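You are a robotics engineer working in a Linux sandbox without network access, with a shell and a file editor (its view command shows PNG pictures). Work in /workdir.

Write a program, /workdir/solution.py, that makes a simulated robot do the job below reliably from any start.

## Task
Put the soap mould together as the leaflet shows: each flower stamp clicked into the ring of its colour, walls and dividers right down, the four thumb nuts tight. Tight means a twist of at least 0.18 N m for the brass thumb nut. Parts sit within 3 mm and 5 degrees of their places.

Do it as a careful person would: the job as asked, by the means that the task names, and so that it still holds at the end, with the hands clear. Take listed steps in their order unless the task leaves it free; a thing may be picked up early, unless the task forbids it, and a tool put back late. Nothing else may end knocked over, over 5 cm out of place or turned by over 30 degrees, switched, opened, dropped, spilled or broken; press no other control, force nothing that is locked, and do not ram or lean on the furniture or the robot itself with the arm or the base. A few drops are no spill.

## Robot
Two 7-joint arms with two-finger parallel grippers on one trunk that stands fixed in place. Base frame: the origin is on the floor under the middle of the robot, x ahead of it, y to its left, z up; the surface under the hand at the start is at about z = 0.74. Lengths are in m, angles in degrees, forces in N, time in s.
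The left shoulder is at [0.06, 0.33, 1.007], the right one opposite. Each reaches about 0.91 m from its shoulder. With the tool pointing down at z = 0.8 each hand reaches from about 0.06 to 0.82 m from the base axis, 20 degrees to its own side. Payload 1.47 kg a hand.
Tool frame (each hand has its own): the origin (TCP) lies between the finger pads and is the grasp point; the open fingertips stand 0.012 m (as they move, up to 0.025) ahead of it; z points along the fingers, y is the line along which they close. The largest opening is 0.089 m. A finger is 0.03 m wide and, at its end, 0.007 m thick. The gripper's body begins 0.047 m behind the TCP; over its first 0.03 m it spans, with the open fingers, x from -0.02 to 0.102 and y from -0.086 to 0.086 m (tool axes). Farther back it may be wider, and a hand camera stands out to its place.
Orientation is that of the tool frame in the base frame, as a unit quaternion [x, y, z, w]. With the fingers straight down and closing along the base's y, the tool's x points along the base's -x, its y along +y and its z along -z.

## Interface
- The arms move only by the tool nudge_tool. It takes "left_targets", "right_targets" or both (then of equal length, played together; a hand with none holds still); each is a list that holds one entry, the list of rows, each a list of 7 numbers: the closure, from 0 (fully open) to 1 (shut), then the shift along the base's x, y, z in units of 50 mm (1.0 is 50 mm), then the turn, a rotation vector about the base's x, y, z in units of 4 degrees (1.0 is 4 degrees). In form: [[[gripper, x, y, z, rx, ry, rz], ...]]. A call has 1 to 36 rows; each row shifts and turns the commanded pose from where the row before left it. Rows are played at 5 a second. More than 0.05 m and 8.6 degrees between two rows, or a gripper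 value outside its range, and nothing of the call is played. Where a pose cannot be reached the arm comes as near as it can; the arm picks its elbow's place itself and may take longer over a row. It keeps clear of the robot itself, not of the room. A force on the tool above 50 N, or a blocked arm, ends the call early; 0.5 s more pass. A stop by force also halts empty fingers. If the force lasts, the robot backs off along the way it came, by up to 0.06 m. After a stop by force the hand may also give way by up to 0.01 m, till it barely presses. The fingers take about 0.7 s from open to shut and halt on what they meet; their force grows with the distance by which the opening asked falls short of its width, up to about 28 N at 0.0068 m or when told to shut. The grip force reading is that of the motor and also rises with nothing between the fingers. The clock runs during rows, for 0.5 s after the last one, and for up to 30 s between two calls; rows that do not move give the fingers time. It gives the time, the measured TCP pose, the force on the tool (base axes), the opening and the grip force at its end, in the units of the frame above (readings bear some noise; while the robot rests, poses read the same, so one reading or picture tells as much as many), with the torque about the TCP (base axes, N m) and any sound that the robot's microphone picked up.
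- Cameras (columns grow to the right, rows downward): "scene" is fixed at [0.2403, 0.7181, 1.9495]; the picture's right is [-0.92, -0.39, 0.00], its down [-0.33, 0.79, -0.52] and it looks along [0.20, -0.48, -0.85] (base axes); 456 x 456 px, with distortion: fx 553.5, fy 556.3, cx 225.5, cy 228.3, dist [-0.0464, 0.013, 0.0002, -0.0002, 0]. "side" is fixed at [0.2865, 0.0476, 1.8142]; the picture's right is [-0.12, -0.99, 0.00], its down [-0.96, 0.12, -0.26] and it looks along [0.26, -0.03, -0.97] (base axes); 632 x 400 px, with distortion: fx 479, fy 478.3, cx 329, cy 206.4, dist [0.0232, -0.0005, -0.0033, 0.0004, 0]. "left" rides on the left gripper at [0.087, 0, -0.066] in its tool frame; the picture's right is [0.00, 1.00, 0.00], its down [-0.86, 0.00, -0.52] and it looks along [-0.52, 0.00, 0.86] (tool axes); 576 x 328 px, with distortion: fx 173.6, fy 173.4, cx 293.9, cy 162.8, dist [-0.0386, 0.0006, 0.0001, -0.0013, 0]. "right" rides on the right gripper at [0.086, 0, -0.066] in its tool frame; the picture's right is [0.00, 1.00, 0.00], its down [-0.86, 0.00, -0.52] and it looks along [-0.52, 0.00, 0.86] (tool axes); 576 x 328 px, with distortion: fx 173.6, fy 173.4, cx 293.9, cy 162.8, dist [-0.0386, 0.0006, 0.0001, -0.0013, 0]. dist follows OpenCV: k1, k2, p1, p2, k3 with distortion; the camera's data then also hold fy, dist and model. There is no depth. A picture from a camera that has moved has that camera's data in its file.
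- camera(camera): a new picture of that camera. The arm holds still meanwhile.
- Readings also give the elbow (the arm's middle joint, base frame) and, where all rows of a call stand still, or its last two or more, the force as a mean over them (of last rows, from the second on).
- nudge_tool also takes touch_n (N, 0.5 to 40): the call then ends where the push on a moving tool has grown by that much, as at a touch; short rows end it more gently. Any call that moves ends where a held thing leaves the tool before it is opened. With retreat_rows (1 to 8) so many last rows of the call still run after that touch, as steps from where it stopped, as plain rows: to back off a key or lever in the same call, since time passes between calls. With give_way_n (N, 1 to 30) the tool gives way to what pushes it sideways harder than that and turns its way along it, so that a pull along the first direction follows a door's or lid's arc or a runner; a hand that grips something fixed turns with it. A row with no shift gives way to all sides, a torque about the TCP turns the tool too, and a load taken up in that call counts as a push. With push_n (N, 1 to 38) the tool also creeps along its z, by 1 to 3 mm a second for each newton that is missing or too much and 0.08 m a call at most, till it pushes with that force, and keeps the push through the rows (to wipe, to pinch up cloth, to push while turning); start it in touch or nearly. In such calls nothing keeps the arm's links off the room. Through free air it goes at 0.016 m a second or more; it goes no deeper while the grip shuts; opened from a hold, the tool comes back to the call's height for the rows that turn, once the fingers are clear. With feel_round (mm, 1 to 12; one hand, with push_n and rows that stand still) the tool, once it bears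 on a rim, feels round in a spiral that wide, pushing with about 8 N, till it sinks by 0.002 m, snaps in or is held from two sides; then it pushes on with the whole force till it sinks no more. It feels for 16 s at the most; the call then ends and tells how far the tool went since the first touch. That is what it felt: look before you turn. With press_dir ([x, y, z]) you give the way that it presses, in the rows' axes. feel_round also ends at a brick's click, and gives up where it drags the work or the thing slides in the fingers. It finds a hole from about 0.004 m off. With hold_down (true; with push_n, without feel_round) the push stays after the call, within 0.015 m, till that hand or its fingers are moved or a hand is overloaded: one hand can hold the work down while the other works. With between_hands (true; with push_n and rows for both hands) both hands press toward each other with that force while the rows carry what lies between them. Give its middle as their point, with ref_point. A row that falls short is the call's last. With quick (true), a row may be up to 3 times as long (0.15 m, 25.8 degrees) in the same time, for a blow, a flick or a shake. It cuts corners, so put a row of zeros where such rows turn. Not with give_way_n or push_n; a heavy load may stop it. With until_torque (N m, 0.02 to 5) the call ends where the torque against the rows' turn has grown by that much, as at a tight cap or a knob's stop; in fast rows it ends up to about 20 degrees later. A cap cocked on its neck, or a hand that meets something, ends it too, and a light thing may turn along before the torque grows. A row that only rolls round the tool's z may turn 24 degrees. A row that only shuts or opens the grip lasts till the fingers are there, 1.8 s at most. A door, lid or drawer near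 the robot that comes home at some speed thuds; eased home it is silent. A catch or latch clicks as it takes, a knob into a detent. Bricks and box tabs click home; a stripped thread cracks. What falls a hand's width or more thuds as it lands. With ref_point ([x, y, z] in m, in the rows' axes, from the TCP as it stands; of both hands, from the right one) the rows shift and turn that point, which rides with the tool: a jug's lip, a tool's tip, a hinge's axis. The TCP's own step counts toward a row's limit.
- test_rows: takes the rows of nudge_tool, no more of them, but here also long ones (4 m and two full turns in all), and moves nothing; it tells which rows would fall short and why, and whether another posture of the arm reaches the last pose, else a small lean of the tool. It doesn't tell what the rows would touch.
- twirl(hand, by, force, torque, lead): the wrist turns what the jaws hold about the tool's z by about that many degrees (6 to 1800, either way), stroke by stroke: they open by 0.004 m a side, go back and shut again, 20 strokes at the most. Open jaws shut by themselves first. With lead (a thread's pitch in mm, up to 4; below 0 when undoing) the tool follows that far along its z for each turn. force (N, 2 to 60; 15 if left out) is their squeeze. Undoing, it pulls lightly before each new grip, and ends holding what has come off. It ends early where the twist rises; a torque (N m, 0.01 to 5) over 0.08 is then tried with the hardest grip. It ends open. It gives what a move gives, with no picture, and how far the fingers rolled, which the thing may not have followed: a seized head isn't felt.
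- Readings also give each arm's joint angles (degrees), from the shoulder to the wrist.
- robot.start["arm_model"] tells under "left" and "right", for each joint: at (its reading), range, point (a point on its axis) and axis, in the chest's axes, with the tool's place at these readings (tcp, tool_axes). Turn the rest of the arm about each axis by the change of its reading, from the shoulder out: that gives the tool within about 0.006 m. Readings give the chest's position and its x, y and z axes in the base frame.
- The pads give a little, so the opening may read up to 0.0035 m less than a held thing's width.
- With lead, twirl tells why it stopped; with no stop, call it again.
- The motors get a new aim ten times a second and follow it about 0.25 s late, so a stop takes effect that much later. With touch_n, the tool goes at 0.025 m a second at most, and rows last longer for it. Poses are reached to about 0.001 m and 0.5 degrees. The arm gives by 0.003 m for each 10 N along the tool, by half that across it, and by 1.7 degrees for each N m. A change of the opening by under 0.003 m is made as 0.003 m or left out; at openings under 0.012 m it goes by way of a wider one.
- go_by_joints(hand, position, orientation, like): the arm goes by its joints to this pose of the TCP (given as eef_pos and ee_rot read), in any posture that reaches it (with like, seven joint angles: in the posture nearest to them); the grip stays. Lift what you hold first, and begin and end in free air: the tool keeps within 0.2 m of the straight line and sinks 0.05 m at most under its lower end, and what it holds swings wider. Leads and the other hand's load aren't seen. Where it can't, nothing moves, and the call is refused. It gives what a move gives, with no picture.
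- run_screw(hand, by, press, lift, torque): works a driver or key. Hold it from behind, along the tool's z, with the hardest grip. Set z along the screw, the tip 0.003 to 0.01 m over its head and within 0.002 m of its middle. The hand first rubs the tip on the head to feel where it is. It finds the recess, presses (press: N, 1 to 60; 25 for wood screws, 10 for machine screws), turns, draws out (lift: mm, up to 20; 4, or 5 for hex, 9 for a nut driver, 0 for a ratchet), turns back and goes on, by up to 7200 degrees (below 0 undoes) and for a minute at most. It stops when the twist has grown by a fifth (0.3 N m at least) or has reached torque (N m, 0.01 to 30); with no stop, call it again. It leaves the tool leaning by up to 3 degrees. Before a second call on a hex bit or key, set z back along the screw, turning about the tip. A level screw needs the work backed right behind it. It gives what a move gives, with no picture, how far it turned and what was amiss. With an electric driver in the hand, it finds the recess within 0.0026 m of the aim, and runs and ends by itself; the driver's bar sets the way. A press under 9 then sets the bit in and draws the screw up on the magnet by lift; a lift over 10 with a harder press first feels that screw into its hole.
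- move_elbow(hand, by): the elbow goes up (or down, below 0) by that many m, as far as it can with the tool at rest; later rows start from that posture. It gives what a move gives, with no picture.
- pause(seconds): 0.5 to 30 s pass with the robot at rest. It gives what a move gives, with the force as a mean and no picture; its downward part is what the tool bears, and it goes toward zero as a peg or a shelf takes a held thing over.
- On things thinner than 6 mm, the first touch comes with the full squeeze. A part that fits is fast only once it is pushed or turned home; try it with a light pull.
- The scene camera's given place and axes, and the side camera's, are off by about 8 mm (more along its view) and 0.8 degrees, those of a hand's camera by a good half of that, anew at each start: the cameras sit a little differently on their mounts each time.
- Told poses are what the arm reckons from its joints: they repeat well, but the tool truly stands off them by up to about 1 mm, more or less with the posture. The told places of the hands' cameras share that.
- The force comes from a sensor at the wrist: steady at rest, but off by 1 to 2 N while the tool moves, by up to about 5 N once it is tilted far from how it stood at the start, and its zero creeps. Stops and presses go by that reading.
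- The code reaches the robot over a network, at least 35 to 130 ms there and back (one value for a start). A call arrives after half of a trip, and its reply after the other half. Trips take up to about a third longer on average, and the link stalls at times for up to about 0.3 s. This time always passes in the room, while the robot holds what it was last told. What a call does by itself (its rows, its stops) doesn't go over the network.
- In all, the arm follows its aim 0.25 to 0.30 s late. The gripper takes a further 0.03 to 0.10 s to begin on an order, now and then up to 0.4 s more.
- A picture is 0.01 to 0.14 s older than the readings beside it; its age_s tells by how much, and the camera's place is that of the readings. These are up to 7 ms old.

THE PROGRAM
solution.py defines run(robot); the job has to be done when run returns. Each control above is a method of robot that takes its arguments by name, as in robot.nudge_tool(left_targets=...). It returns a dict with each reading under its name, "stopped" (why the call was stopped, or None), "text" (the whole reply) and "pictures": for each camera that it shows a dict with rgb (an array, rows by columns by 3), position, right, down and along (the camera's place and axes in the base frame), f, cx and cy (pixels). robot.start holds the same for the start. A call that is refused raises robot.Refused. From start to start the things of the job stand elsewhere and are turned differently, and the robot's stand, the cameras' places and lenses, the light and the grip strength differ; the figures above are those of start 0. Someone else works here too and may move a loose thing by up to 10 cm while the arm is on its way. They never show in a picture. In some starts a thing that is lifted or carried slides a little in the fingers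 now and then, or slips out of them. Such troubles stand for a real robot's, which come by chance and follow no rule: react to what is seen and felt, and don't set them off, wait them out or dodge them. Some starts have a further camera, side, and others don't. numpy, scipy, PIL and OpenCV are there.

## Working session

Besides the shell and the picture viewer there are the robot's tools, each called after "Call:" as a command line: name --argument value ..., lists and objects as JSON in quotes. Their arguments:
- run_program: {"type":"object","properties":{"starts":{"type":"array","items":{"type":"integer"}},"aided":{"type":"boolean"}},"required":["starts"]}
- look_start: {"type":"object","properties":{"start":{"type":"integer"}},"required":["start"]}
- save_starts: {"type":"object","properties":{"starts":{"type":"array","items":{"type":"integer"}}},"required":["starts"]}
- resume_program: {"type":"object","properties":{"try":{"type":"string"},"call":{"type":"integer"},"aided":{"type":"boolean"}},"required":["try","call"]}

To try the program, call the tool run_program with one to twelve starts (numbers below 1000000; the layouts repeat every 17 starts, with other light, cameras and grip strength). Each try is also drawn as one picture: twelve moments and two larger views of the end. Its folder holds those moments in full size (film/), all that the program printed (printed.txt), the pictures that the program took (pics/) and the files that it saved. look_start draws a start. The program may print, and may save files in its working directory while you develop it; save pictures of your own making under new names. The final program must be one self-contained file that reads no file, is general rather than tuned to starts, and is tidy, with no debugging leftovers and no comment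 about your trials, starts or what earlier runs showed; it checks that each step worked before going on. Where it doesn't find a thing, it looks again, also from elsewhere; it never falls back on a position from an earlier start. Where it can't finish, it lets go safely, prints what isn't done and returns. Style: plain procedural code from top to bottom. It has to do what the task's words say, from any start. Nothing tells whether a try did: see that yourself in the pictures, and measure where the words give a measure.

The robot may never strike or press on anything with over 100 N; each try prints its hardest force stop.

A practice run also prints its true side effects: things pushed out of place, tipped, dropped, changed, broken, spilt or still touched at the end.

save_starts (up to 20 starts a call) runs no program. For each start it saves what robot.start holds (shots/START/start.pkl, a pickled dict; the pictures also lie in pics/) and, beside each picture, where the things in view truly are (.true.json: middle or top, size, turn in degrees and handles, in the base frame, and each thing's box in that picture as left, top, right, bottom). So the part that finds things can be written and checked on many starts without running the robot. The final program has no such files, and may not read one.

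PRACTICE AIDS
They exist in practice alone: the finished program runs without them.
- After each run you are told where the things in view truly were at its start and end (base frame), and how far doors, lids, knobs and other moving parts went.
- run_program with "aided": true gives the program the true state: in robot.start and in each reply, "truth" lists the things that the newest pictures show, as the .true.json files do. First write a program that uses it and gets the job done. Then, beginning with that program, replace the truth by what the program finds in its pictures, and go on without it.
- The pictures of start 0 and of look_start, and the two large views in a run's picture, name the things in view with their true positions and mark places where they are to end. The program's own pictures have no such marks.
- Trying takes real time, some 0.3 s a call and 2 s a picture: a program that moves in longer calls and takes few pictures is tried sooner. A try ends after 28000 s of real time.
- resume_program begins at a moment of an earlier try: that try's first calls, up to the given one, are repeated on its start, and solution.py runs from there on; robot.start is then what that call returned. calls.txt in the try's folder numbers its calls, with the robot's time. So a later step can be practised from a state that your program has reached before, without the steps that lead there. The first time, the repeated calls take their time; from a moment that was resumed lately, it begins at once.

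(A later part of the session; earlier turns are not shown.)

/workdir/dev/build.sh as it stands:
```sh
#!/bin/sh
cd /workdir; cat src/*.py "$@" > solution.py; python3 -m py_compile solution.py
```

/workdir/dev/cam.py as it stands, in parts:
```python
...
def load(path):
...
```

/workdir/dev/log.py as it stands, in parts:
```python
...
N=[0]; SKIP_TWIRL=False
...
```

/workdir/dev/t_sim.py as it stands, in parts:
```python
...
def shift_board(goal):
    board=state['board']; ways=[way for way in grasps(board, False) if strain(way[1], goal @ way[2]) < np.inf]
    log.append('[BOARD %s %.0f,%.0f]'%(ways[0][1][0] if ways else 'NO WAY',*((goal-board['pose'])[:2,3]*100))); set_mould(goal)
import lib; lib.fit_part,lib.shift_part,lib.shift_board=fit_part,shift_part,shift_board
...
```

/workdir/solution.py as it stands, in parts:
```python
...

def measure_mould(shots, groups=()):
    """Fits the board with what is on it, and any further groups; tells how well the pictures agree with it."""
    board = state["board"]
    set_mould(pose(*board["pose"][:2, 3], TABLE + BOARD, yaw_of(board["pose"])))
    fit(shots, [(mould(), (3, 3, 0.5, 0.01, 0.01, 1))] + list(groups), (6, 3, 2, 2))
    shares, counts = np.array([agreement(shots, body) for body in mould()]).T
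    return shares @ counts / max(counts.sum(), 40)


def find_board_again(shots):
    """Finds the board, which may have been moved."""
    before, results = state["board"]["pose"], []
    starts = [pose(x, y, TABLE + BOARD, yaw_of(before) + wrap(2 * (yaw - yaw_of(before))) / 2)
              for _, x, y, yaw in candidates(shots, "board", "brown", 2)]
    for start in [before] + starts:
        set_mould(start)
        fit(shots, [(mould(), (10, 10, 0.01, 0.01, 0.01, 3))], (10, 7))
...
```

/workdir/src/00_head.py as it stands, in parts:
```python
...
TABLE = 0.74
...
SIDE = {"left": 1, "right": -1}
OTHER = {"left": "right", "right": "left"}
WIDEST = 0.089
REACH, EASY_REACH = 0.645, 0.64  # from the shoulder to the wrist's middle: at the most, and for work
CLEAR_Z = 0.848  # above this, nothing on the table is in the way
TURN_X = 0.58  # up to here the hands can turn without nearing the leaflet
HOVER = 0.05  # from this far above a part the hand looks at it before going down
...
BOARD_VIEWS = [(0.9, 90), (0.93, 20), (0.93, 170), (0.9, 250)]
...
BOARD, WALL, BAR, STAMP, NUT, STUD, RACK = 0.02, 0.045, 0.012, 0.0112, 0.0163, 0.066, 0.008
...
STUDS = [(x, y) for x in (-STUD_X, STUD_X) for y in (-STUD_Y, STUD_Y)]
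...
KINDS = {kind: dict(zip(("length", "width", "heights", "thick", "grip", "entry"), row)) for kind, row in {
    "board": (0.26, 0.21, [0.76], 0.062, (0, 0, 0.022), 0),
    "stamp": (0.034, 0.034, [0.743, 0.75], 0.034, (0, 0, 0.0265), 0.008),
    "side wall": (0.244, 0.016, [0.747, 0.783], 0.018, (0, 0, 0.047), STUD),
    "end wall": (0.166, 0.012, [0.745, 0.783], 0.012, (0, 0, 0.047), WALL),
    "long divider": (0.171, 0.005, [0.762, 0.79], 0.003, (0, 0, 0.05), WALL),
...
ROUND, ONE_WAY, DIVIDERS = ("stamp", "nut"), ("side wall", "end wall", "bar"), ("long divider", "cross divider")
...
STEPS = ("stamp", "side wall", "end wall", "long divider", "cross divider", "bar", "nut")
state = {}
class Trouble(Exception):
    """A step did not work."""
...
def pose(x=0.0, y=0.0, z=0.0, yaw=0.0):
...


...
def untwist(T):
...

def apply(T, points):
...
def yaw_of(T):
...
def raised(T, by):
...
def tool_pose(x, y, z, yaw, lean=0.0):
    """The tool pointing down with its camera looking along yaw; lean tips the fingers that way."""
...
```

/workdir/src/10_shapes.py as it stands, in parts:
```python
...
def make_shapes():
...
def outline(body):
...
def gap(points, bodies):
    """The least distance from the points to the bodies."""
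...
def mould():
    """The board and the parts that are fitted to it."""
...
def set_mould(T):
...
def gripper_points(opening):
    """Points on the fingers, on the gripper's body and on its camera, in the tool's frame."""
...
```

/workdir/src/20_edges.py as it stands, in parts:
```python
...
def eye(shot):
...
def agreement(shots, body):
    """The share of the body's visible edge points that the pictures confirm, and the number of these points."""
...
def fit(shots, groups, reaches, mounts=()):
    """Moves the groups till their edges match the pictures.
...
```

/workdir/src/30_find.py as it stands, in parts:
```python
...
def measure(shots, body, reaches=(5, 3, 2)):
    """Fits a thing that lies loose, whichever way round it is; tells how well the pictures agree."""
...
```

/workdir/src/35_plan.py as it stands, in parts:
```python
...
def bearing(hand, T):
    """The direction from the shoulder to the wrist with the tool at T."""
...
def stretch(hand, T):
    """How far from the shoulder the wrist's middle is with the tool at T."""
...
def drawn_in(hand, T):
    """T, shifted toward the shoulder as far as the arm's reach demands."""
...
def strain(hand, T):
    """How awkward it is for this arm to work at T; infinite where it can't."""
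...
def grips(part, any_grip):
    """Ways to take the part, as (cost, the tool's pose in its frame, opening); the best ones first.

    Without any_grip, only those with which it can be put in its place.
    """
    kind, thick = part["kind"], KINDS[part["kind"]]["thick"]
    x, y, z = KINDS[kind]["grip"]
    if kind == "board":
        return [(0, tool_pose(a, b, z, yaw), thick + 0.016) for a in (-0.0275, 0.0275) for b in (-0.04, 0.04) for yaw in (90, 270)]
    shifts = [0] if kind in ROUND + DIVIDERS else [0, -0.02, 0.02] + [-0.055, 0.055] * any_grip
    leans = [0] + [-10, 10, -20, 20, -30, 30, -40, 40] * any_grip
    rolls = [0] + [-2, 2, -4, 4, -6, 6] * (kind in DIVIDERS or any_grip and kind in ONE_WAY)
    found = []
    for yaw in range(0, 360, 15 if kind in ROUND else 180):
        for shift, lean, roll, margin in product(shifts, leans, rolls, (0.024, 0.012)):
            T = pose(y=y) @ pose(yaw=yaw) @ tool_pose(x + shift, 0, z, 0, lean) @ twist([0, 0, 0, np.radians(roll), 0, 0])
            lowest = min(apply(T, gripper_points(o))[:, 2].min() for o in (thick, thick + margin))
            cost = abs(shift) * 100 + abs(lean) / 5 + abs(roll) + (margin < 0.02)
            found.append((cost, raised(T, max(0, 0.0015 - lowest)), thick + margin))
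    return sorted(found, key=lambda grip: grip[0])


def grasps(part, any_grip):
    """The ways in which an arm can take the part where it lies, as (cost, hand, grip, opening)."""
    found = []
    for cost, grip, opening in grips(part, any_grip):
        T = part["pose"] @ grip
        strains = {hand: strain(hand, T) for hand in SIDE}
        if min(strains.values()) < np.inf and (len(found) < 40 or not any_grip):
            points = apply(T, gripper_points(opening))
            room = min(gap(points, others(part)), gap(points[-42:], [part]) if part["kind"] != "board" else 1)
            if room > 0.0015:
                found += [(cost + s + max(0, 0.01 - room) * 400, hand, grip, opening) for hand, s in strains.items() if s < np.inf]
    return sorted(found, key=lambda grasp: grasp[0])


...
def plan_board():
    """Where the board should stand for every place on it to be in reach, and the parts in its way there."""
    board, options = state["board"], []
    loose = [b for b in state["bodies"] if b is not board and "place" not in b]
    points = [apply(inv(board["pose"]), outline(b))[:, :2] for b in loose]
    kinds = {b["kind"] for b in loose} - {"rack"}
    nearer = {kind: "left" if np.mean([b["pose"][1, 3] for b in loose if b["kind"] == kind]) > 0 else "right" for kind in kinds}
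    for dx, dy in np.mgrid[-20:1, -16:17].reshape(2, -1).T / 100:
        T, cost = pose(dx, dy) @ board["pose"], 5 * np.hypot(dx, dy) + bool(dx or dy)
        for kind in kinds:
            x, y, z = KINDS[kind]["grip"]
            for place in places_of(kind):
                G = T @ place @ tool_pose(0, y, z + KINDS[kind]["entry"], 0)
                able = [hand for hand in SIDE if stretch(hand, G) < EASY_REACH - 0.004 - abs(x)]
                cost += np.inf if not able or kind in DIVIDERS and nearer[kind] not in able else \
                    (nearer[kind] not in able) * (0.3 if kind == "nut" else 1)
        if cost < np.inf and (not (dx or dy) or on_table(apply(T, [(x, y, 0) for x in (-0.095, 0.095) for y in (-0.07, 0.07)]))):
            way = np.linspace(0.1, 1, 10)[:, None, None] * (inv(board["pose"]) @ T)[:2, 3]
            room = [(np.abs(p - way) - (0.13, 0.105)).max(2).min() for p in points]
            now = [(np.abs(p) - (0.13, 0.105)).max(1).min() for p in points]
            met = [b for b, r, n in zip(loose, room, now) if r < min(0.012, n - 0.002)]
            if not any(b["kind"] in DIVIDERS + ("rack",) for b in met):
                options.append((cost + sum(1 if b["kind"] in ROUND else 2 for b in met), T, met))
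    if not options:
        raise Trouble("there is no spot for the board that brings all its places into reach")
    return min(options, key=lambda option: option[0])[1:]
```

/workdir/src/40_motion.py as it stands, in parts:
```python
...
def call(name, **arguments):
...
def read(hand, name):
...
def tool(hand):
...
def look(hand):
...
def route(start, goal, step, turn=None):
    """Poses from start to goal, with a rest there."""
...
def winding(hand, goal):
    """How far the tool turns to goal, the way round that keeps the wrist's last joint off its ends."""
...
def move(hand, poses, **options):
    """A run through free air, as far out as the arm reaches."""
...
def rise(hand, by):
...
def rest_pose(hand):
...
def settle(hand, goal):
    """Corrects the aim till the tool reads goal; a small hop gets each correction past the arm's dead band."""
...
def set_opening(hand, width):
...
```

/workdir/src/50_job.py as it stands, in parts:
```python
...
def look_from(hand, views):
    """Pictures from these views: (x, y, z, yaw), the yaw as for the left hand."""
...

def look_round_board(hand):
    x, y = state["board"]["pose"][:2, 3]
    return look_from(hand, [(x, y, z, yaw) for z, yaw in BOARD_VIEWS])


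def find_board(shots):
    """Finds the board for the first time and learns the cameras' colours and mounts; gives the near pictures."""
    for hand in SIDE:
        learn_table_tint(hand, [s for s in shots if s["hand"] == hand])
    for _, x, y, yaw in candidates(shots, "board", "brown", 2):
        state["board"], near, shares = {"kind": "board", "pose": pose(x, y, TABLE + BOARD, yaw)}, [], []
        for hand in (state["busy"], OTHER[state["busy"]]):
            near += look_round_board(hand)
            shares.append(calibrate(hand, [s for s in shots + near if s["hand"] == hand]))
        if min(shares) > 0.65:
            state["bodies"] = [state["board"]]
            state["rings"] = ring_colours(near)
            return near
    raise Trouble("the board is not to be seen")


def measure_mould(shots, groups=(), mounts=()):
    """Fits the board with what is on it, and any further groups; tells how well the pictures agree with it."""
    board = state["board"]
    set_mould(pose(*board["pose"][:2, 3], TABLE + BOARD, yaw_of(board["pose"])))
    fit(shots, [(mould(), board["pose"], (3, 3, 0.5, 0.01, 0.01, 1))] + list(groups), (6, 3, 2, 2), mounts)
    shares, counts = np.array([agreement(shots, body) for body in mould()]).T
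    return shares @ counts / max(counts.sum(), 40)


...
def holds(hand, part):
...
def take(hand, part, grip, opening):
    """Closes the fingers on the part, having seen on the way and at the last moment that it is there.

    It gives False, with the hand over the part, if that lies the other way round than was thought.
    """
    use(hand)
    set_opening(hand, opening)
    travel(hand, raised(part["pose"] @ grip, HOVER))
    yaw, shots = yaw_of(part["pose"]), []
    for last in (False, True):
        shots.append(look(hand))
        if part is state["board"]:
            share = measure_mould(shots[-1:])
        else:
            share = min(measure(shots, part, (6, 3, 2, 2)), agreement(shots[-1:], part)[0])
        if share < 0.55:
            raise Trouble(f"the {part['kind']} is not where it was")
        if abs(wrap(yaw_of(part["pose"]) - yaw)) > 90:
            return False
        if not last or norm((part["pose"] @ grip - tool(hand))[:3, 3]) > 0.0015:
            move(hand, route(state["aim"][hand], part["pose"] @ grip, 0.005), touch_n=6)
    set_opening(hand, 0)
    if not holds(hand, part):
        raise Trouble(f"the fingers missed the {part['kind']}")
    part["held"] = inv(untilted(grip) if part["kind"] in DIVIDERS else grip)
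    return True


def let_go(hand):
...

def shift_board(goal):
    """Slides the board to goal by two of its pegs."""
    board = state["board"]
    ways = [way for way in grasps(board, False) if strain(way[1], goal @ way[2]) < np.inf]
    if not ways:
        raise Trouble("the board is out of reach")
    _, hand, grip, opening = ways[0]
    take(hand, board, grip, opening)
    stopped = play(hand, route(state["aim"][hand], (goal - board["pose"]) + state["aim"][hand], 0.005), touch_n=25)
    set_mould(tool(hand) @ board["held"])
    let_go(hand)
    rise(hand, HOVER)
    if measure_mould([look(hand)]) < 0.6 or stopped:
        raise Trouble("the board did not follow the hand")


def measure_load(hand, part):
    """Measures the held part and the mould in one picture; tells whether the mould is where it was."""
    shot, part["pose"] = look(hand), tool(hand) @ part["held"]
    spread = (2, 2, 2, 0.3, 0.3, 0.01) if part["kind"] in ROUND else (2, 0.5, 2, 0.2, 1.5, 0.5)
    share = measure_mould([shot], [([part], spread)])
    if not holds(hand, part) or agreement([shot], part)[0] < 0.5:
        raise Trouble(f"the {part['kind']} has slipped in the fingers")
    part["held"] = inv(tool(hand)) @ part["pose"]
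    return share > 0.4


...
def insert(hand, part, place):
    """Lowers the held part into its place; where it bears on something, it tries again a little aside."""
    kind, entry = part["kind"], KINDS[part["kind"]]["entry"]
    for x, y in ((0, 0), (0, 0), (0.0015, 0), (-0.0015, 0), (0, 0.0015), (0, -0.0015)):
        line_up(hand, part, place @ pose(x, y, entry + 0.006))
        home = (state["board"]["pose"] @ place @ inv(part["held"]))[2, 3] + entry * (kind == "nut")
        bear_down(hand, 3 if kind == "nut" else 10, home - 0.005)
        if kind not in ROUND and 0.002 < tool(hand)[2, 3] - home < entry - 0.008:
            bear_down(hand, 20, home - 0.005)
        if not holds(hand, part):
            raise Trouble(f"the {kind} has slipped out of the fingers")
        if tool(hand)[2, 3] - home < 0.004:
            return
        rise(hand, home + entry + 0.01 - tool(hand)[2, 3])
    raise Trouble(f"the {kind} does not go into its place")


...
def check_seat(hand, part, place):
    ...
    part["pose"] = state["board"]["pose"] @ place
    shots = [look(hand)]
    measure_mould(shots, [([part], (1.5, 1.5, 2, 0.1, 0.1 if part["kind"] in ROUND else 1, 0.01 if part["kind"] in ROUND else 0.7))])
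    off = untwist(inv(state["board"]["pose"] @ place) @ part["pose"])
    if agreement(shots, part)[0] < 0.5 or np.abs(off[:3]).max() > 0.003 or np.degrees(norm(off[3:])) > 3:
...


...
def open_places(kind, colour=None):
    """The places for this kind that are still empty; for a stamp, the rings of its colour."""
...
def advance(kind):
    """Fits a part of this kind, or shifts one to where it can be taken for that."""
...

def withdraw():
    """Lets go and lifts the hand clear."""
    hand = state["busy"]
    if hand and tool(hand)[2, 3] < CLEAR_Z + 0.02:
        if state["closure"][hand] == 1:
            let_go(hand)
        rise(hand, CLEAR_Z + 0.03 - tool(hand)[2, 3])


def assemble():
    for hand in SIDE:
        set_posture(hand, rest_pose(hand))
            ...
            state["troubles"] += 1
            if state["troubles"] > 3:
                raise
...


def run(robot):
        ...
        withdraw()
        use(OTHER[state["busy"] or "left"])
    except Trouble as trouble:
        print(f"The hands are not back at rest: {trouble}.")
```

```bash
cd /workdir && cp -r src /tmp/src_018b && python3 - <<'EOF'
import re
def sub(f,a,b,n=1):
    s=open(f).read(); assert a in s,(f,a); open(f,'w').write(s.replace(a,b,n))
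def func(f,name,new):
    s=open(f).read(); m=re.search(r'^def %s\(.*?(?=^def |^# -----|\Z)'%name,s,re.S|re.M); assert m,name
    tail='\n\n\n' if m.end()<len(s) or not f.endswith('job.py') else '\n'
    open(f,'w').write(s[:m.start()]+(new.strip('\n')+tail if new else '')+s[m.end():])
open('dev/ed.py','w').write('''import re
def sub(f,a,b,n=1):
    f='/workdir/'+f; s=open(f).read(); assert a in s,(f,a); open(f,'w').write(s.replace(a,b,n))
def func(name,new):
    import glob
    for f in sorted(glob.glob('/workdir/src/*.py')):
        s=open(f).read(); m=re.search(r'^def %s\\(.*?(?=^def |^# -----|\\Z)'%name,s,re.S|re.M)
        if m:
            tail='\\n\\n\\n' if m.end()<len(s) or not f.endswith('job.py') else '\\n'
            open(f,'w').write(s[:m.start()]+(new.strip('\\n')+tail if new else '')+s[m.end():]); return
    raise KeyError(name)
def show(*names):
    import glob
    s=''.join(open(f).read() for f in sorted(glob.glob('/workdir/src/*.py')))
    for name in names: print(re.search(r'^def %s\\(.*?(?=^def |^# -----|\\Z)'%name,s,re.S|re.M).group(0).rstrip()+'\\n')
if __name__=='__main__':
    import sys; show(*sys.argv[1:])
''')
EOF
cd /workdir/dev && python3 - <<'EOF'
from ed import *
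sub('src/00_head.py','"board": (0.26, 0.21, [0.76], 0.062, (0, 0, 0.022), 0),','"board": (0.26, 0.21, [0.76], 0.008, (0, 0, 0.075), 0),')
sub('src/00_head.py','CLEAR_Z = 0.848','CLEAR_Z = 0.845')
sub('src/35_plan.py','''    if kind == "board":
        return [(0, tool_pose(a, b, z, yaw), thick + 0.016) for a in (-0.0275, 0.0275) for b in (-0.04, 0.04) for yaw in (90, 270)]
''','')
sub('src/35_plan.py','''gap(points[-42:], [part]) if part["kind"] != "board" else 1)''','''gap(points[-42:], [part]))''')
sub('src/35_plan.py','''                able = [hand for hand in SIDE if stretch(hand, G) < EASY_REACH - 0.004 - abs(x)]
                cost += np.inf if not able or kind in DIVIDERS and nearer[kind] not in able else \\
                    (nearer[kind] not in able) * (0.3 if kind == "nut" else 1)
''','''                able = [hand for hand in SIDE if stretch(hand, G) < EASY_REACH - abs(x) - (0.012 if dx or dy else 0.004)]
                cost += np.inf if len(able) < 1 + (kind in DIVIDERS) else \\
                    (nearer[kind] not in able) * (0.3 if kind == "nut" else 1)
''')
func('travel','''
def travel(hand, goal, part=None, via=None):
    """Goes to goal over all that is on the table, with the part if given.

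    It turns on its way between the two points via; if there are none, short of the leaflet.
    """
    start, above = state["aim"][hand], []
    for T in (start, goal):
        points = [apply(T, gripper_points(0))] + ([outline(dict(part, pose=T @ part["held"]))] if part else [])
        above.append(raised(T, max(0, CLEAR_Z - np.vstack(points)[:, 2].min())))
    a, d = above
    via = [(min(T[0, 3], TURN_X), T[1, 3]) for T in above] if via is None else via
    b, c = (pose(x - T[0, 3], y - T[1, 3]) @ T for T, (x, y) in zip(above, via))
    step = 0.03 if part else 0.04
    move(hand, route(start, a, 0.02) + route(a, b, step)[:-1] + route(b, c, step, winding(hand, goal))[:-1]
         + route(c, d, step) + route(d, goal, 0.02))
''')
func('use','''
def park(hand):
    if norm((tool(hand) - rest_pose(hand))[:3, 3]) > 0.03:
        travel(hand, rest_pose(hand))


def use(hand):
    """Takes the other arm out of the way."""
    park(OTHER[hand])
    state["busy"] = hand
''')
func('look_round_board','''
def look_round_board(hand):
    x, y = state["board"]["pose"][:2, 3]
    return look_from(hand, [(x, y, z, yaw) for z, yaw in BOARD_VIEWS])


def look_round(T):
    """Near pictures of the place T from six sides."""
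    hand, shots = "left" if T[1, 3] > 0 else "right", []
    use(hand)
    set_opening(hand, WIDEST)
    for turn in range(30, 360, 60):
        yaw = bearing(hand, tool_pose(*T[:3, 3], 0)) - SIDE[hand] * turn
        x, y, _ = apply(pose(*T[:3, 3], yaw), (-0.07, 0, 0))
        travel(hand, drawn_in(hand, tool_pose(np.clip(x, 0.32, 0.68), y, 0.9, yaw)))
        shots.append(look(hand))
    return shots


def look_from_flank(hand, T):
    """A picture by the other hand of the side of a long part at T."""
    helper, side = OTHER[hand], -SIDE[hand]
    x, y = (0, 0.17) if abs(T[0, 0]) > 0.7 else (-0.2, 0.09)
    goal = drawn_in(helper, tool_pose(T[0, 3] + x, T[1, 3] + side * y, 0.94, 270 * side, 25))
    if norm((tool(helper) - goal)[:3, 3]) > 0.02:
        set_opening(helper, WIDEST)
        travel(helper, goal)
    return look(helper)
''')
func('measure_mould','''
def measure_mould(shots, groups=()):
    """Fits the board with what is on it, and any further groups; tells how well the pictures agree with it.

    A second hand's camera is placed by what it sees of the mould, for the arms don't reckon quite alike.
    """
    board, helpers = state["board"], [s["hand"] for s in shots if s["hand"] != state["busy"]][:len(shots) == 2]
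    mounts = dict(state["mount"])
    set_mould(pose(*board["pose"][:2, 3], TABLE + BOARD, yaw_of(board["pose"])))
    fit(shots, [(mould(), board["pose"], (3, 3, 0.5, 0.01, 0.01, 1))] + list(groups), (6, 3, 2, 2), helpers)
    for shot in shots:
        shot["told"] = eye(shot) @ inv(mounts[shot["hand"]])
    state["mount"] = mounts
    shares, counts = np.array([agreement(shots, body) for body in mould()]).T
    return shares @ counts / max(counts.sum(), 40)
''')
sub('src/50_job.py','''        if part is state["board"]:
            share = measure_mould(shots[-1:])
        else:
            share = min(measure(shots, part, (6, 3, 2, 2)), agreement(shots[-1:], part)[0])
        if share < 0.55:
''','''        if min(measure(shots, part, (6, 3, 2, 2)), agreement(shots[-1:], part)[0]) < 0.55:
''')
func('shift_board','''
def stud_grip(hand):
    """Where this hand takes the nearer stud on its side of the board."""
    studs = apply(state["board"]["pose"], [(x, y, KINDS["board"]["grip"][2]) for x, y in STUDS])
    near = studs[np.argsort(studs[:, 0])[:2]]
    return tool_pose(*near[np.argmax(near[:, 1] * SIDE[hand])], 270 * SIDE[hand])


def shift_board(goal):
    """Slides the board toward goal by two of its studs; a short way only, if just one is in reach."""
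    board = state["board"]
    hands = [hand for hand in SIDE if strain(hand, stud_grip(hand)) < np.inf]
    if not hands:
        raise Trouble("the board is out of reach")
    use(hands[0])
    for hand in hands:
        set_opening(hand, 0.035)
        travel(hand, raised(stud_grip(hand), HOVER))
        if measure_mould([look(hand)]) < 0.55:
            raise Trouble("the board is not where it was")
        move(hand, route(state["aim"][hand], stud_grip(hand), 0.005), touch_n=6)
    for hand in hands:
        set_opening(hand, 0)
        if not holds(hand, board):
            raise Trouble("the fingers missed the board's stud")
    shift, start = (goal - board["pose"])[:2, 3], tool(hands[0])
    shift *= 1 if len(hands) == 2 else min(1, 0.04 / norm(shift))
    rows = [[1.0, *(float(v) for v in shift / 34 / 0.05), 0, 0, 0, 0]] * 34 + [[1.0] + [0] * 6] * 2
    stopped = call("nudge_tool", touch_n=25, **{f"{hand}_targets": [rows] for hand in hands})["stopped"]
    set_mould(pose(*(tool(hands[0]) - start)[:2, 3]) @ board["pose"])
    for hand in hands:
        state["aim"][hand] = tool(hand)
        let_go(hand)
        rise(hand, HOVER)
    if measure_mould([look(hand) for hand in hands]) < 0.55 or stopped:
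        raise Trouble("the board did not follow the hands")
''')
func('measure_load','''
def measure_load(hand, part, flank):
    """Measures the held part and the mould together; with flank, the other hand looks too."""
    part["pose"] = tool(hand) @ part["held"]
    shots = ([look_from_flank(hand, part["pose"])] if flank else []) + [look(hand)]
    spread = (2, 2, 2, 0.3, 0.3, 0.01) if part["kind"] in ROUND else (2, 0.5, 2, 0.2, 1.5, 0.5)
    share = measure_mould(shots, [([part], tool(hand), spread)])
    if not holds(hand, part) or agreement(shots, part)[0] < 0.5:
        raise Trouble(f"the {part['kind']} has slipped in the fingers")
    part["held"] = inv(tool(hand)) @ part["pose"]
    if share < 0.4:
        raise Trouble("the board is not where it was")
''')
func('line_up','''
def line_up(hand, part, over, flank):
    """Brings the held part, which is near it, to the pose over in the board's frame."""
    for _ in range(3):
        measure_load(hand, part, flank)
        goal = state["board"]["pose"] @ over @ inv(part["held"])
        miss = untwist(inv(goal) @ tool(hand))
        settle(hand, goal)
        if norm(miss[:2]) < 0.003 and np.degrees(norm(miss[3:])) < 2:
            return


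def way_round(hand, place):
    """Two points by which a nut gets to its stud without passing over the mould's cavities."""
    board = state["board"]["pose"]
    x, y, _ = apply(inv(board), tool(hand)[:3, 3])
    first, second = apply(board, [(x, np.copysign(max(abs(y), 0.135), y), 0), (place[0, 3], np.copysign(0.135, y), 0)])
    return [(min(first[0], TURN_X), first[1]), second[:2]]
''')
sub('src/50_job.py','''    for x, y in ((0, 0), (0, 0), (0.0015, 0), (-0.0015, 0), (0, 0.0015), (0, -0.0015)):
        line_up(hand, part, place @ pose(x, y, entry + 0.006))
''','''    travel(hand, state["board"]["pose"] @ place @ pose(z=entry + 0.012) @ inv(part["held"]), part,
           way_round(hand, place) if kind == "nut" else None)
    for tries, (x, y) in enumerate(((0, 0), (0, 0), (0.0015, 0), (-0.0015, 0), (0, 0.0015), (0, -0.0015))):
        line_up(hand, part, place @ pose(x, y, entry + 0.006), kind in DIVIDERS or tries and kind in ONE_WAY)
''')
sub('src/50_job.py','''    shots = [look(hand)]
    measure_mould(shots, [([part], (1.5, 1.5, 2, 0.1, 0.1 if part["kind"] in ROUND else 1, 0.01 if part["kind"] in ROUND else 0.7))])
''','''    shots = [look(hand)] + ([look_from_flank(hand, part["pose"])] if part["kind"] in DIVIDERS else [])
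    spread = (1.5, 1.5, 2, 0.1, 0.1, 0.01) if part["kind"] in ROUND else (1.5, 1.5, 2, 0.1, 1, 0.7)
    measure_mould(shots, [([part], part["pose"], spread)])
''')
func('withdraw','''
def withdraw():
    """Lets go and lifts the hands clear."""
    for hand in SIDE:
        state["aim"][hand] = tool(hand)
        if state["closure"][hand] == 1:
            let_go(hand)
        if tool(hand)[2, 3] < CLEAR_Z + 0.02:
            rise(hand, CLEAR_Z + 0.03 - tool(hand)[2, 3])
''')
sub('src/50_job.py','''        use(OTHER[state["busy"] or "left"])
''','''        for hand in SIDE:
            park(hand)
''')
sub('src/50_job.py','state["troubles"] > 3','state["troubles"] > 5')
EOF
cd /workdir && cat > dev/resume.py <<'EOF'


# ================= dev resume
def resume_state(robot,run,n):
    state.update(pickle.load(open('/workdir/runs/%s/state%d.pkl'%(run,n),'rb')))
    state.update(robot=robot,reading=robot.start,shapes=make_shapes(),troubles=0); N[0]=n
    state['aim']={h:tool(h) for h in SIDE}
def go_on():
    try:
        for kind in STEPS:
            for _ in range(16):
                if open_places(kind): advance(kind)
        print('done')
    except Trouble as t: print('trouble',t)
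EOF
cat > /tmp/r1.py <<'EOF'
def run(robot):
    resume_state(robot,'018_start34',543); go_on(); withdraw()
    for h in SIDE: park(h)
EOF
dev/build.sh dev/log.py dev/resume.py /tmp/r1.py && cd dev && OMP_NUM_THREADS=1 python3 - <<'EOF'
import re
s=open('t_sim.py').read()
s=s.replace("ways=[way for way in grasps(board, False) if strain(way[1], goal @ way[2]) < np.inf]","ways=[h for h in SIDE if strain(h,stud_grip(h))<np.inf]").replace("ways[0][1][0] if ways else 'NO WAY'","len(ways)").replace("log.append('[BOARD %s %.0f,%.0f]'%(","log.append('[BOARD>%.2f,%.2f %s %.0f,%.0f]'%(*goal[:2,3],")
open('t_sim.py','w').write(s)
EOF
OMP_NUM_THREADS=1 python3 t_sim.py
```

```text
0 [side wall l 0.44,0.24>0.46,0.32 tilt0] [nut l 0.46,0.02>0.44,-0.14 tilt0] [BOARD>0.53,0.06 2 -12,3] ssR ssR ssR ssR ssR ssR swL swL ewRn ewR ldL cdL cdL bbR bbR nnR nnR nnR [nut r 0.59,-0.29>0.54,-0.20 tilt0] nnL t9
1 [stamp l 0.46,-0.11>0.38,-0.04 tilt0] [BOARD>0.57,0.05 2 -2,-2] ssL ssR ssR ssR ssL ssR swL swL ewR ewR ldL cdL cdL bbR bbR nnR nnR nnL nnR t2
2 [BOARD>0.57,0.02 2 -4,0] ssR ssR ssR ssR ssR ssR swL swL ewR ewR ldL cdL cdL bbR bbR nnR nnR nnR nnL t3
3 [stamp r 0.49,-0.15>0.46,-0.26 tilt0] [nut l 0.52,-0.02>0.62,0.16 tilt0] [nut r 0.48,-0.09>0.52,-0.28 tilt0] [BOARD>0.59,-0.03 2 -10,0] ssR ssR ssR ssR ssR ssR swL TROUBLE no side wall can be taken t6
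4 [BOARD>0.52,0.10 2 -2,-2] ssL ssL ssL ssL ssL ssR swL swL ewR ewL ldL cdL cdL bbR bbR nnR nnR nnR [nut r 0.46,-0.38>0.46,-0.20 tilt0] nnL t13
5 [end wall l 0.72,0.01>0.60,-0.14 tilt10] [stamp l 0.47,0.01>0.48,-0.12 tilt0] [stamp l 0.52,0.07>0.54,-0.14 tilt0] [stamp r 0.59,-0.02>0.56,-0.20 tilt0] [nut l 0.50,0.24>0.50,0.34 tilt0] [nut l 0.45,0.09>0.56,0.36 tilt0] [BOARD>0.50,0.10 2 -19,-10] ssR ssR ssR ssR ssR ssR swL swL ewR ewR ldL cdL cdL bbR [bar r 0.86,-0.12>0.68,-0.02 tilt30] bbL nnL nnL nnR [nut r 0.72,-0.24>0.60,-0.14 tilt0] nnL t14
6 [stamp l 0.50,-0.06>0.44,0.06 tilt0] [nut l 0.52,0.01>0.44,0.12 tilt0] [nut l 0.53,0.06>0.44,0.18 tilt0] [BOARD>0.59,0.02 2 -11,0] ssL ssR ssR ssR ssR ssR swL swL ewRn ewR ldL cdL cdL bbR [bar r 0.81,-0.38>0.68,-0.32 tilt10] bbR nnR nnR nnR [nut r 0.66,-0.39>0.54,-0.20 tilt0] nnL t13
7 [side wall l 0.56,0.31>0.56,0.34 tilt0] [stamp l 0.51,-0.03>0.46,-0.14 tilt0] [nut l 0.55,0.13>0.50,0.24 tilt0] [nut r 0.47,0.08>0.62,-0.20 tilt0] [BOARD>0.54,0.06 2 -17,1] ssR ssR ssR ssR ssR ssR swL swL ewR [end wall r 0.81,-0.20>0.68,-0.16 tilt20] ewR ldL cdL cdL bbR bbR nnL nnR nnR nnR t6
8 [stamp l 0.50,-0.05>0.54,-0.14 tilt0] [nut l 0.44,0.11>0.44,0.16 tilt0] [nut l 0.45,0.01>0.60,-0.12 tilt0] [BOARD>0.55,0.02 2 -13,-4] ssL ssR ssR ssR ssR ssR swL swL ewR [end wall r 0.79,-0.17>0.68,-0.18 tilt10] ewR ldL cdL cdL bbR [bar r 0.84,-0.36>0.68,-0.36 tilt20] bbR nnR nnR nnR [nut r 0.62,-0.39>0.54,-0.20 tilt0] nnL t13
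9 [stamp r 0.44,-0.09>0.48,-0.26 tilt0] [stamp r 0.43,-0.17>0.42,-0.30 tilt0] [nut l 0.45,-0.00>0.44,0.12 tilt0] [BOARD>0.54,-0.06 2 -11,-6] ssR ssR ssR ssR ssR ssR swL swL ewR ewR ldL cdL cdL bbR bbR nnR nnR nnR nnR t3
10 [nut l 0.46,0.25>0.40,0.30 tilt0] [nut l 0.39,0.17>0.66,0.28 tilt0] [BOARD>0.48,0.10 2 -16,0] ssR ssR ssR ssR ssR ssR swL swL ewR ewR ldL cdL cdL bbR bbR nnL nnR nnR nnL t2
13 [BOARD>0.57,-0.02 2 -4,-3] ssR ssR ssR ssR ssR ssR swL swL ewR ewR ldL cdL cdL bbR bbR nnR nnR nnR [nut r 0.60,-0.38>0.54,-0.20 tilt0] nnL t13
14 [stamp r 0.50,-0.12>0.52,-0.30 tilt0] [nut l 0.49,-0.06>0.58,0.14 tilt0] [nut l 0.53,-0.01>0.64,0.14 tilt0] [BOARD>0.54,-0.07 2 -17,-3] ssR ssR ssR ssR ssR ssR swL swL ewR ewR ldL cdL cdL bbR bbR nnR nnL nnR nnL t3
15 [BOARD>0.57,0.01 2 -3,-1] ssL ssR ssR ssR ssR ssR swL swL ewRn ewR ldL cdL cdL bbR bbR nnR nnR nnR [nut r 0.53,-0.37>0.52,-0.20 tilt0] nnL t17
16 [stamp l 0.53,-0.02>0.56,-0.10 tilt0] [nut l 0.51,0.17>0.48,0.22 tilt0] [nut l 0.52,0.07>0.54,0.24 tilt0] [BOARD>0.56,0.06 2 -18,-5] ssL ssR ssR ssR ssR ssR swL swL ewR [end wall r 0.79,-0.15>0.68,-0.14 tilt10] ewR ldL cdL cdL [bar r 0.79,-0.38>0.68,-0.36 tilt10] bbR [bar r 0.87,-0.23>0.68,-0.22 tilt30] bbR nnL nnL nnR [nut r 0.63,-0.39>0.54,-0.20 tilt0] nnL t10
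```

Call:
resume_program --try "018_start34" --call 543

```text
start 34: the program ran to its end; ended at 1823 s after 277 calls; force stops 0; side effects: none; picture: runs/019_start34/film.png
truly, at the start (base frame, m): soap mould board middle [0.649, 0.035, 0.783], turned -1.0 degrees; long side wall middle [0.445, 0.236, 0.762], turned -87.0 degrees; blue end wall middle [0.702, -0.184, 0.762], turned 5.0 degrees; wooden clamp bar middle [0.755, -0.262, 0.746], turned -82.0 degrees; long side wall middle [0.553, 0.318, 0.762], turned -78.0 degrees; blue end wall middle [0.73, -0.14, 0.762], turned 9.0 degrees; wooden clamp bar middle [0.706, -0.359, 0.746], turned -83.0 degrees; long divider with two notches middle [0.662, 0.31, 0.77], turned -81.0 degrees; cross divider with one notch middle [0.72, 0.319, 0.77], turned -81.0 degrees; cross divider with one notch middle [0.777, 0.328, 0.77], turned -81.0 degrees; orange flower stamp middle [0.461, -0.087, 0.747], turned 115.0 degrees; orange flower stamp middle [0.615, -0.238, 0.747], turned -93.0 degrees; purple flower stamp middle [0.458, -0.215, 0.747], turned -57.0 degrees; purple flower stamp middle [0.604, -0.141, 0.747], turned -11.0 degrees; green flower stamp middle [0.451, -0.303, 0.747], turned -80.0 degrees; green flower stamp middle [0.537, -0.216, 0.747], turned -100.0 degrees
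truly, at the end (base frame, m): soap mould board middle [0.531, 0.066, 0.783], turned 10.0 degrees; long side wall middle [0.517, 0.153, 0.782], turned -170.0 degrees; blue end wall middle [0.446, 0.052, 0.782], turned -80.0 degrees; wooden clamp bar middle [0.633, 0.083, 0.811], turned 10.0 degrees; long side wall middle [0.546, -0.02, 0.782], turned 10.0 degrees; blue end wall middle [0.617, 0.082, 0.782], turned 100.0 degrees; wooden clamp bar middle [0.429, 0.049, 0.811], turned -170.0 degrees; long divider with two notches middle [0.532, 0.067, 0.782], turned -170.0 degrees; cross divider with one notch middle [0.505, 0.062, 0.783], turned -80.0 degrees; cross divider with one notch middle [0.559, 0.071, 0.783], turned -80.0 degrees; orange flower stamp middle [0.484, 0.018, 0.767], turned -159.0 degrees; orange flower stamp middle [0.47, 0.097, 0.767], turned -173.0 degrees; purple flower stamp middle [0.538, 0.027, 0.767], turned -63.0 degrees; purple flower stamp middle [0.525, 0.106, 0.767], turned 14.0 degrees; green flower stamp middle [0.592, 0.036, 0.767], turned -86.0 degrees; green flower stamp middle [0.579, 0.115, 0.767], turned -100.0 degrees
asure nut [ 0.   0.1  0.  -0. ] 0.95/75
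#749 t1276    mould [-0.3  0.3  0.   0. ] 0.85 | nut [ 0.   0.3  0.9 -0.   0.  -0. ] 0.97/33
#763 t1290    bear 3 floor849.6 end (411.6 136.2 853.0 y-81.1) side4.5 n10 857.8:-0 856.7:0 855.4:0 855.2:0 853.0:-2 853.0:2 853.0:3 853.0:4 853.0:-1
#764 t1353    ! twirl (412.4 135.8 849.6 y48.5) o41.3 fingers rolled: 1130.0 / strokes: 7
#765 t1413    ! twirl (411.5 136.7 846.0 y47.8) o40.8 fingers rolled: 900.0 / strokes: 6
#766 t1436    ! twirl (411.0 136.6 845.7 y132.4) o40.3 fingers rolled: 134.0 / strokes: 3 / stopped: the twist at the wrist rose to the torque asked for
#768 t1438    mould [-0.9 -0.2 -0.5  0.2] 0.84 | nut [-0.8 -1.1 -0.8  0.  -0.   0. ] 1.00/41
#768 t1438 == FIT nut yellow orange left (523.3 -127.1 739.5 y-0.0) -> (624.4 170.2 816.9 y-5.9) grip (0.0 0.0 29.0 y150.0) o50
#772 t1451    measure nut [-0.2 -0.3  0.1 -0. ] 1.00/41
#774 t1454    measure nut [ 0.2 -0.1  0.4 -0. ] 0.96/83
#777 t1461    mould [ 0.5 -0.4  0.4  0. ] 0.76 | nut [ 1.  -0.8  0.9  0.   0.   0. ] 0.91/33
#787 t1471    bear 3 floor849.4 end (624.0 170.3 854.3 y144.0) side3.7 n6 858.4:0 856.9:0 855.8:0 854.5:-6 854.3:6 854.3:3
#788 t1533    ! twirl (623.9 170.4 850.1 y-26.6) o39.6 fingers rolled: 1070.0 / strokes: 7
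#789 t1602    ! twirl (623.6 170.8 847.1 y-17.0) o39.6 fingers rolled: 1070.0 / strokes: 7
#790 t1622    ! twirl (623.6 170.6 847.5 y129.3) o39.6 fingers rolled: 21.0 / strokes: 2 / stopped: the twist at the wrist rose to the torque asked for
#792 t1624    mould [-0.3  0.3 -0.1  0.6] 0.84 | nut [-1.4 -0.3  0.4  0.  -0.  -0. ] 0.76/42
#792 t1624 == FIT nut yellow orange right (586.0 -293.9 739.4 y-0.0) -> (652.9 -1.3 817.2 y-5.3) grip (0.0 0.0 29.0 y-165.0) o50
#796 t1637    measure nut [-0.4 -0.1  0.1  0. ] 0.80/41
#798 t1640    measure nut [ 0.1 -0.1  0.1 -0. ] 0.84/64
#801 t1646    mould [ 0.4  0.1  0.2 -0. ] 0.82 | nut [ 0.8  0.1  1.9 -0.   0.1  0. ] 1.00/32
#814 t1659    bear 3 floor848.5 end (652.1 -1.9 852.0 y-170.6) side3.3 n9 858.6:0 857.5:0 856.3:0 854.9:0 853.7:0 852.0:-0 852.0:1 852.0:3 852.0:1
#815 t1721    ! twirl (651.5 -2.0 847.7 y28.7) o40.3 fingers rolled: 1060.0 / strokes: 7
#816 t1782    ! twirl (652.9 -0.7 844.3 y38.1) o40.3 fingers rolled: 890.0 / strokes: 6
#817 t1815    ! twirl (651.9 -1.7 843.0 y-126.1) o40.3 fingers rolled: 208.0 / strokes: 4 / stopped: the twist at the wrist rose to the torque asked for
#819 t1816    mould [ 0.1 -0.1 -0.2  0. ] 0.85 | nut [ 0.   0.4  1.9 -0.   0.  -0. ] 0.83/41
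done
```

```bash
cd /workdir && cut -c1-190 runs/019_start34/printed.txt | head -62; ls runs/019_start34/film runs/019_start34/pics | tail -30
```

```text
#543 t844 == FIT long divider yellow left (661.6 313.0 747.9 y98.8) -> (533.4 67.0 760.2 y9.1) grip (0.0 0.0 50.0 y180.0) o27
#548 t856    measure long divider [-0.5 -0.4 -0.  -0. ] 0.95/118
#550 t860    measure long divider [ 0.1 -0.1  0.3 -0.1] 0.87/173
#556 t872    mould [ 0.  -0.1  0.5 -0. ] 0.82 | long divider [-2.5 -0.4  1.  -0.2 -0.6 -0.2] 0.79/150
#562 t878    mould [-0.2  0.  -0.1 -0.1] 0.84 | long divider [ 0.  -0.3  0.3 -0.  -0.2  0.1] 0.81/150
#583 t898    bear 10 floor804.4 end (537.2 67.7 809.7 y-171.4) side2.9 n17 823.7:-0 819.3:0 816.0:-0 811.4:-0 809.9:3 809.8:10 809.8:9 809.7:12 809.7:0
#587 t901    mould [ 0.3 -0.1  0.   0. ] 0.85 | long divider [ 0.9 -0.2 -0.5  0.1 -0.2 -0.4] 0.92/146
#587 t901 == FIT cross divider yellow left (719.4 319.4 747.4 y98.9) -> (506.4 62.6 760.6 y99.0) grip (25.0 -0.0 50.0 y180.0) o27
#591 t912    measure cross divider [-0.3 -0.2  0.2 -0.2] 0.95/88
#593 t915    measure cross divider [ 0.1 -0.1  0.4 -0. ] 0.97/175
#599 t928    mould [-0.2  0.9 -0.1  0.1] 0.77 | cross divider [ 0.  -0.4  0.6  0.1  0.2 -0. ] 0.79/149
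#619 t946    bear 10 floor805.1 end (502.5 86.8 809.9 y-80.9) side2.2 n17 825.8:0 822.3:0 817.5:0 814.3:0 810.3:0 810.1:8 810.0:8 810.0:11 809.9:2
#623 t949    mould [-0.4 -0.4 -0.2  0. ] 0.78 | cross divider [-1.9 -0.3 -0.1  0.   0.3 -0.1] 0.83/139
#623 t949 == FIT cross divider yellow left (776.7 328.1 747.5 y98.8) -> (560.0 71.7 760.3 y99.1) grip (25.0 -0.0 50.0 y180.0) o27
#627 t960    measure cross divider [-0.2 -0.1  0.2 -0.2] 0.97/87
#629 t963    measure cross divider [-0.2 -0.1  0.3 -0.1] 0.88/161
#635 t976    mould [ 0.3  0.1  0.2 -0. ] 0.83 | cross divider [ 0.1 -0.1  1.8  0.2  0.4 -0.1] 0.81/147
#657 t996    bear 10 floor804.0 end (556.8 95.7 808.9 y-81.0) side3.1 n18 821.0:0 817.0:0 813.5:0 809.3:0 809.2:7 809.1:10 809.1:9 809.0:11 808.9:1
#661 t999    mould [ 0.  -0.3 -0.  -0. ] 0.82 | cross divider [-1.9 -0.9 -0.3  0.   0.4 -0.1] 0.82/136
#661 t999 == FIT bar pale right (706.2 -364.5 739.7 y7.3) -> (426.6 50.2 805.5 y-80.9) grip (0.0 5.0 26.0 y180.0) o68
#665 t1011    measure bar [-0.2 -0.7  0.1 -0. ] 1.00/177 0.64/177
#667 t1014    measure bar [0.  0.6 0.3 0.1] 0.87/339 0.52/336
#670 t1023    mould [-0.7 -0.3 -0.2 -0.2] 0.87 | bar [ 0.4 -0.7  0.7 -0.2  0.2 -0.1] 0.96/148
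#685 t1038    bear 10 floor825.6 end (430.3 50.9 830.0 y99.0) side3.2 n11 845.9:0 841.7:-0 838.5:0 833.9:0 830.1:0 830.1:8 830.1:9 830.1:10 830.0:1
#688 t1040    mould [-0.   0.1  0.   0. ] 0.89 | bar [ 0.2 -0.7 -0.3 -0.   0.   0. ] 0.92/168
#688 t1040 == FIT bar pale right (755.7 -266.5 739.3 y8.2) -> (639.2 83.6 805.3 y98.9) grip (0.0 5.0 26.0 y180.0) o68
#691 t1048    measure bar [-0.4 -0.3  0.8 -0.1] 1.00/177 0.62/177
#693 t1051    measure bar [-0.  -0.1  0.1  0. ] 1.00/341 0.61/338
#696 t1059    mould [ 0.7 -0.  -0.3  0.1] 0.80 | bar [-0.  -0.4 -1.1 -0.1  0.1  0.1] 0.97/148
#712 t1074    bear 10 floor827.2 end (633.7 82.4 832.4 y-81.1) side2.9 n12 843.3:0 839.5:0 835.6:0 832.3:2 832.3:6 832.3:6 832.3:9 832.3:10 832.4:-0
#715 t1077    mould [0.2 0.  0.1 0. ] 0.85 | bar [-0.6  0.7 -0.  -0.  -0.1 -0.1] 0.95/149
#715 t1077 == FIT nut yellow orange right (441.5 -139.3 739.3 y0.0) -> (440.5 -36.4 817.2 y-6.0) grip (0.0 0.0 29.0 y-120.0) o50
#718 t1083    measure nut [-0.  -0.3  0.1  0. ] 0.83/41
#720 t1086    measure nut [0.1 0.1 0.4 0. ] 0.87/79
#723 t1092    mould [-0.5 -0.6 -0.1  0.1] 0.83 | nut [ 0.1 -0.2  1.1  0.   0.  -0. ] 1.00/32
#736 t1104    bear 3 floor849.0 end (440.2 -36.4 852.6 y-125.7) side2.6 n9 858.7:0 857.3:0 856.4:0 854.7:0 853.6:0 852.6:-0 852.6:1 852.6:6 852.6:-2
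#737 t1166    ! twirl (439.6 -36.9 847.9 y73.7) o39.6 fingers rolled: 1060.0 / strokes: 7
#738 t1225    ! twirl (439.1 -37.0 844.1 y62.9) o40.3 fingers rolled: 910.0 / strokes: 6
#739 t1258    ! twirl (438.9 -36.7 842.4 y-97.9) o39.1 fingers rolled: 208.0 / strokes: 4 / stopped: the twist at the wrist rose to the torque asked for
#741 t1260    mould [-0.2  0.6  0.3 -0.3] 0.84 | nut [-1.   0.8  0.4 -0.   0.  -0. ] 0.88/41
#741 t1260 == FIT nut yellow orange right (458.5 -366.0 739.5 y-0.0) -> (412.6 136.7 817.5 y-6.2) grip (0.0 0.0 29.0 y-75.0) o50
#744 t1266    measure nut [ 0.4 -0.1  0.   0. ] 1.00/41
#746 t1269    measure nut [ 0.   0.1  0.  -0. ] 0.95/75
#749 t1276    mould [-0.3  0.3  0.   0. ] 0.85 | nut [ 0.   0.3  0.9 -0.   0.  -0. ] 0.97/33
#763 t1290    bear 3 floor849.6 end (411.6 136.2 853.0 y-81.1) side4.5 n10 857.8:-0 856.7:0 855.4:0 855.2:0 853.0:-2 853.0:2 853.0:3 853.0:4 853.0:-1
#764 t1353    ! twirl (412.4 135.8 849.6 y48.5) o41.3 fingers rolled: 1130.0 / strokes: 7
#765 t1413    ! twirl (411.5 136.7 846.0 y47.8) o40.8 fingers rolled: 900.0 / strokes: 6
#766 t1436    ! twirl (411.0 136.6 845.7 y132.4) o40.3 fingers rolled: 134.0 / strokes: 3 / stopped: the twist at the wrist rose to the torque asked for
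#768 t1438    mould [-0.9 -0.2 -0.5  0.2] 0.84 | nut [-0.8 -1.1 -0.8  0.  -0.   0. ] 1.00/41
#768 t1438 == FIT nut yellow orange left (523.3 -127.1 739.5 y-0.0) -> (624.4 170.2 816.9 y-5.9) grip (0.0 0.0 29.0 y150.0) o50
#772 t1451    measure nut [-0.2 -0.3  0.1 -0. ] 1.00/41
#774 t1454    measure nut [ 0.2 -0.1  0.4 -0. ] 0.96/83
#777 t1461    mould [ 0.5 -0.4  0.4  0. ] 0.76 | nut [ 1.  -0.8  0.9  0.   0.   0. ] 0.91/33
#787 t1471    bear 3 floor849.4 end (624.0 170.3 854.3 y144.0) side3.7 n6 858.4:0 856.9:0 855.8:0 854.5:-6 854.3:6 854.3:3
#788 t1533    ! twirl (623.9 170.4 850.1 y-26.6) o39.6 fingers rolled: 1070.0 / strokes: 7
#789 t1602    ! twirl (623.6 170.8 847.1 y-17.0) o39.6 fingers rolled: 1070.0 / strokes: 7
#790 t1622    ! twirl (623.6 170.6 847.5 y129.3) o39.6 fingers rolled: 21.0 / strokes: 2 / stopped: the twist at the wrist rose to the torque asked for
#792 t1624    mould [-0.3  0.3 -0.1  0.6] 0.84 | nut [-1.4 -0.3  0.4  0.  -0.  -0. ] 0.76/42
#792 t1624 == FIT nut yellow orange right (586.0 -293.9 739.4 y-0.0) -> (652.9 -1.3 817.2 y-5.3) grip (0.0 0.0 29.0 y-165.0) o50
#796 t1637    measure nut [-0.4 -0.1  0.1  0. ] 0.80/41
#798 t1640    measure nut [ 0.1 -0.1  0.1 -0. ] 0.84/64
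#801 t1646    mould [ 0.4  0.1  0.2 -0. ] 0.82 | nut [ 0.8  0.1  1.9 -0.   0.1  0. ] 1.00/32
772_right.json
772_right.png
775_right.json
775_right.png
795_right.json
795_right.png
798_right.json
798_right.png
800_right.json
800_right.png
803_right.json
803_right.png
824_right.json
824_right.png
828_left.json
828_left.png
830_left.json
830_left.png
833_left.json
833_left.png
850_left.json
850_left.png
854_right.json
854_right.png
856_right.json
856_right.png
859_right.json
859_right.png
879_right.json
879_right.png
```

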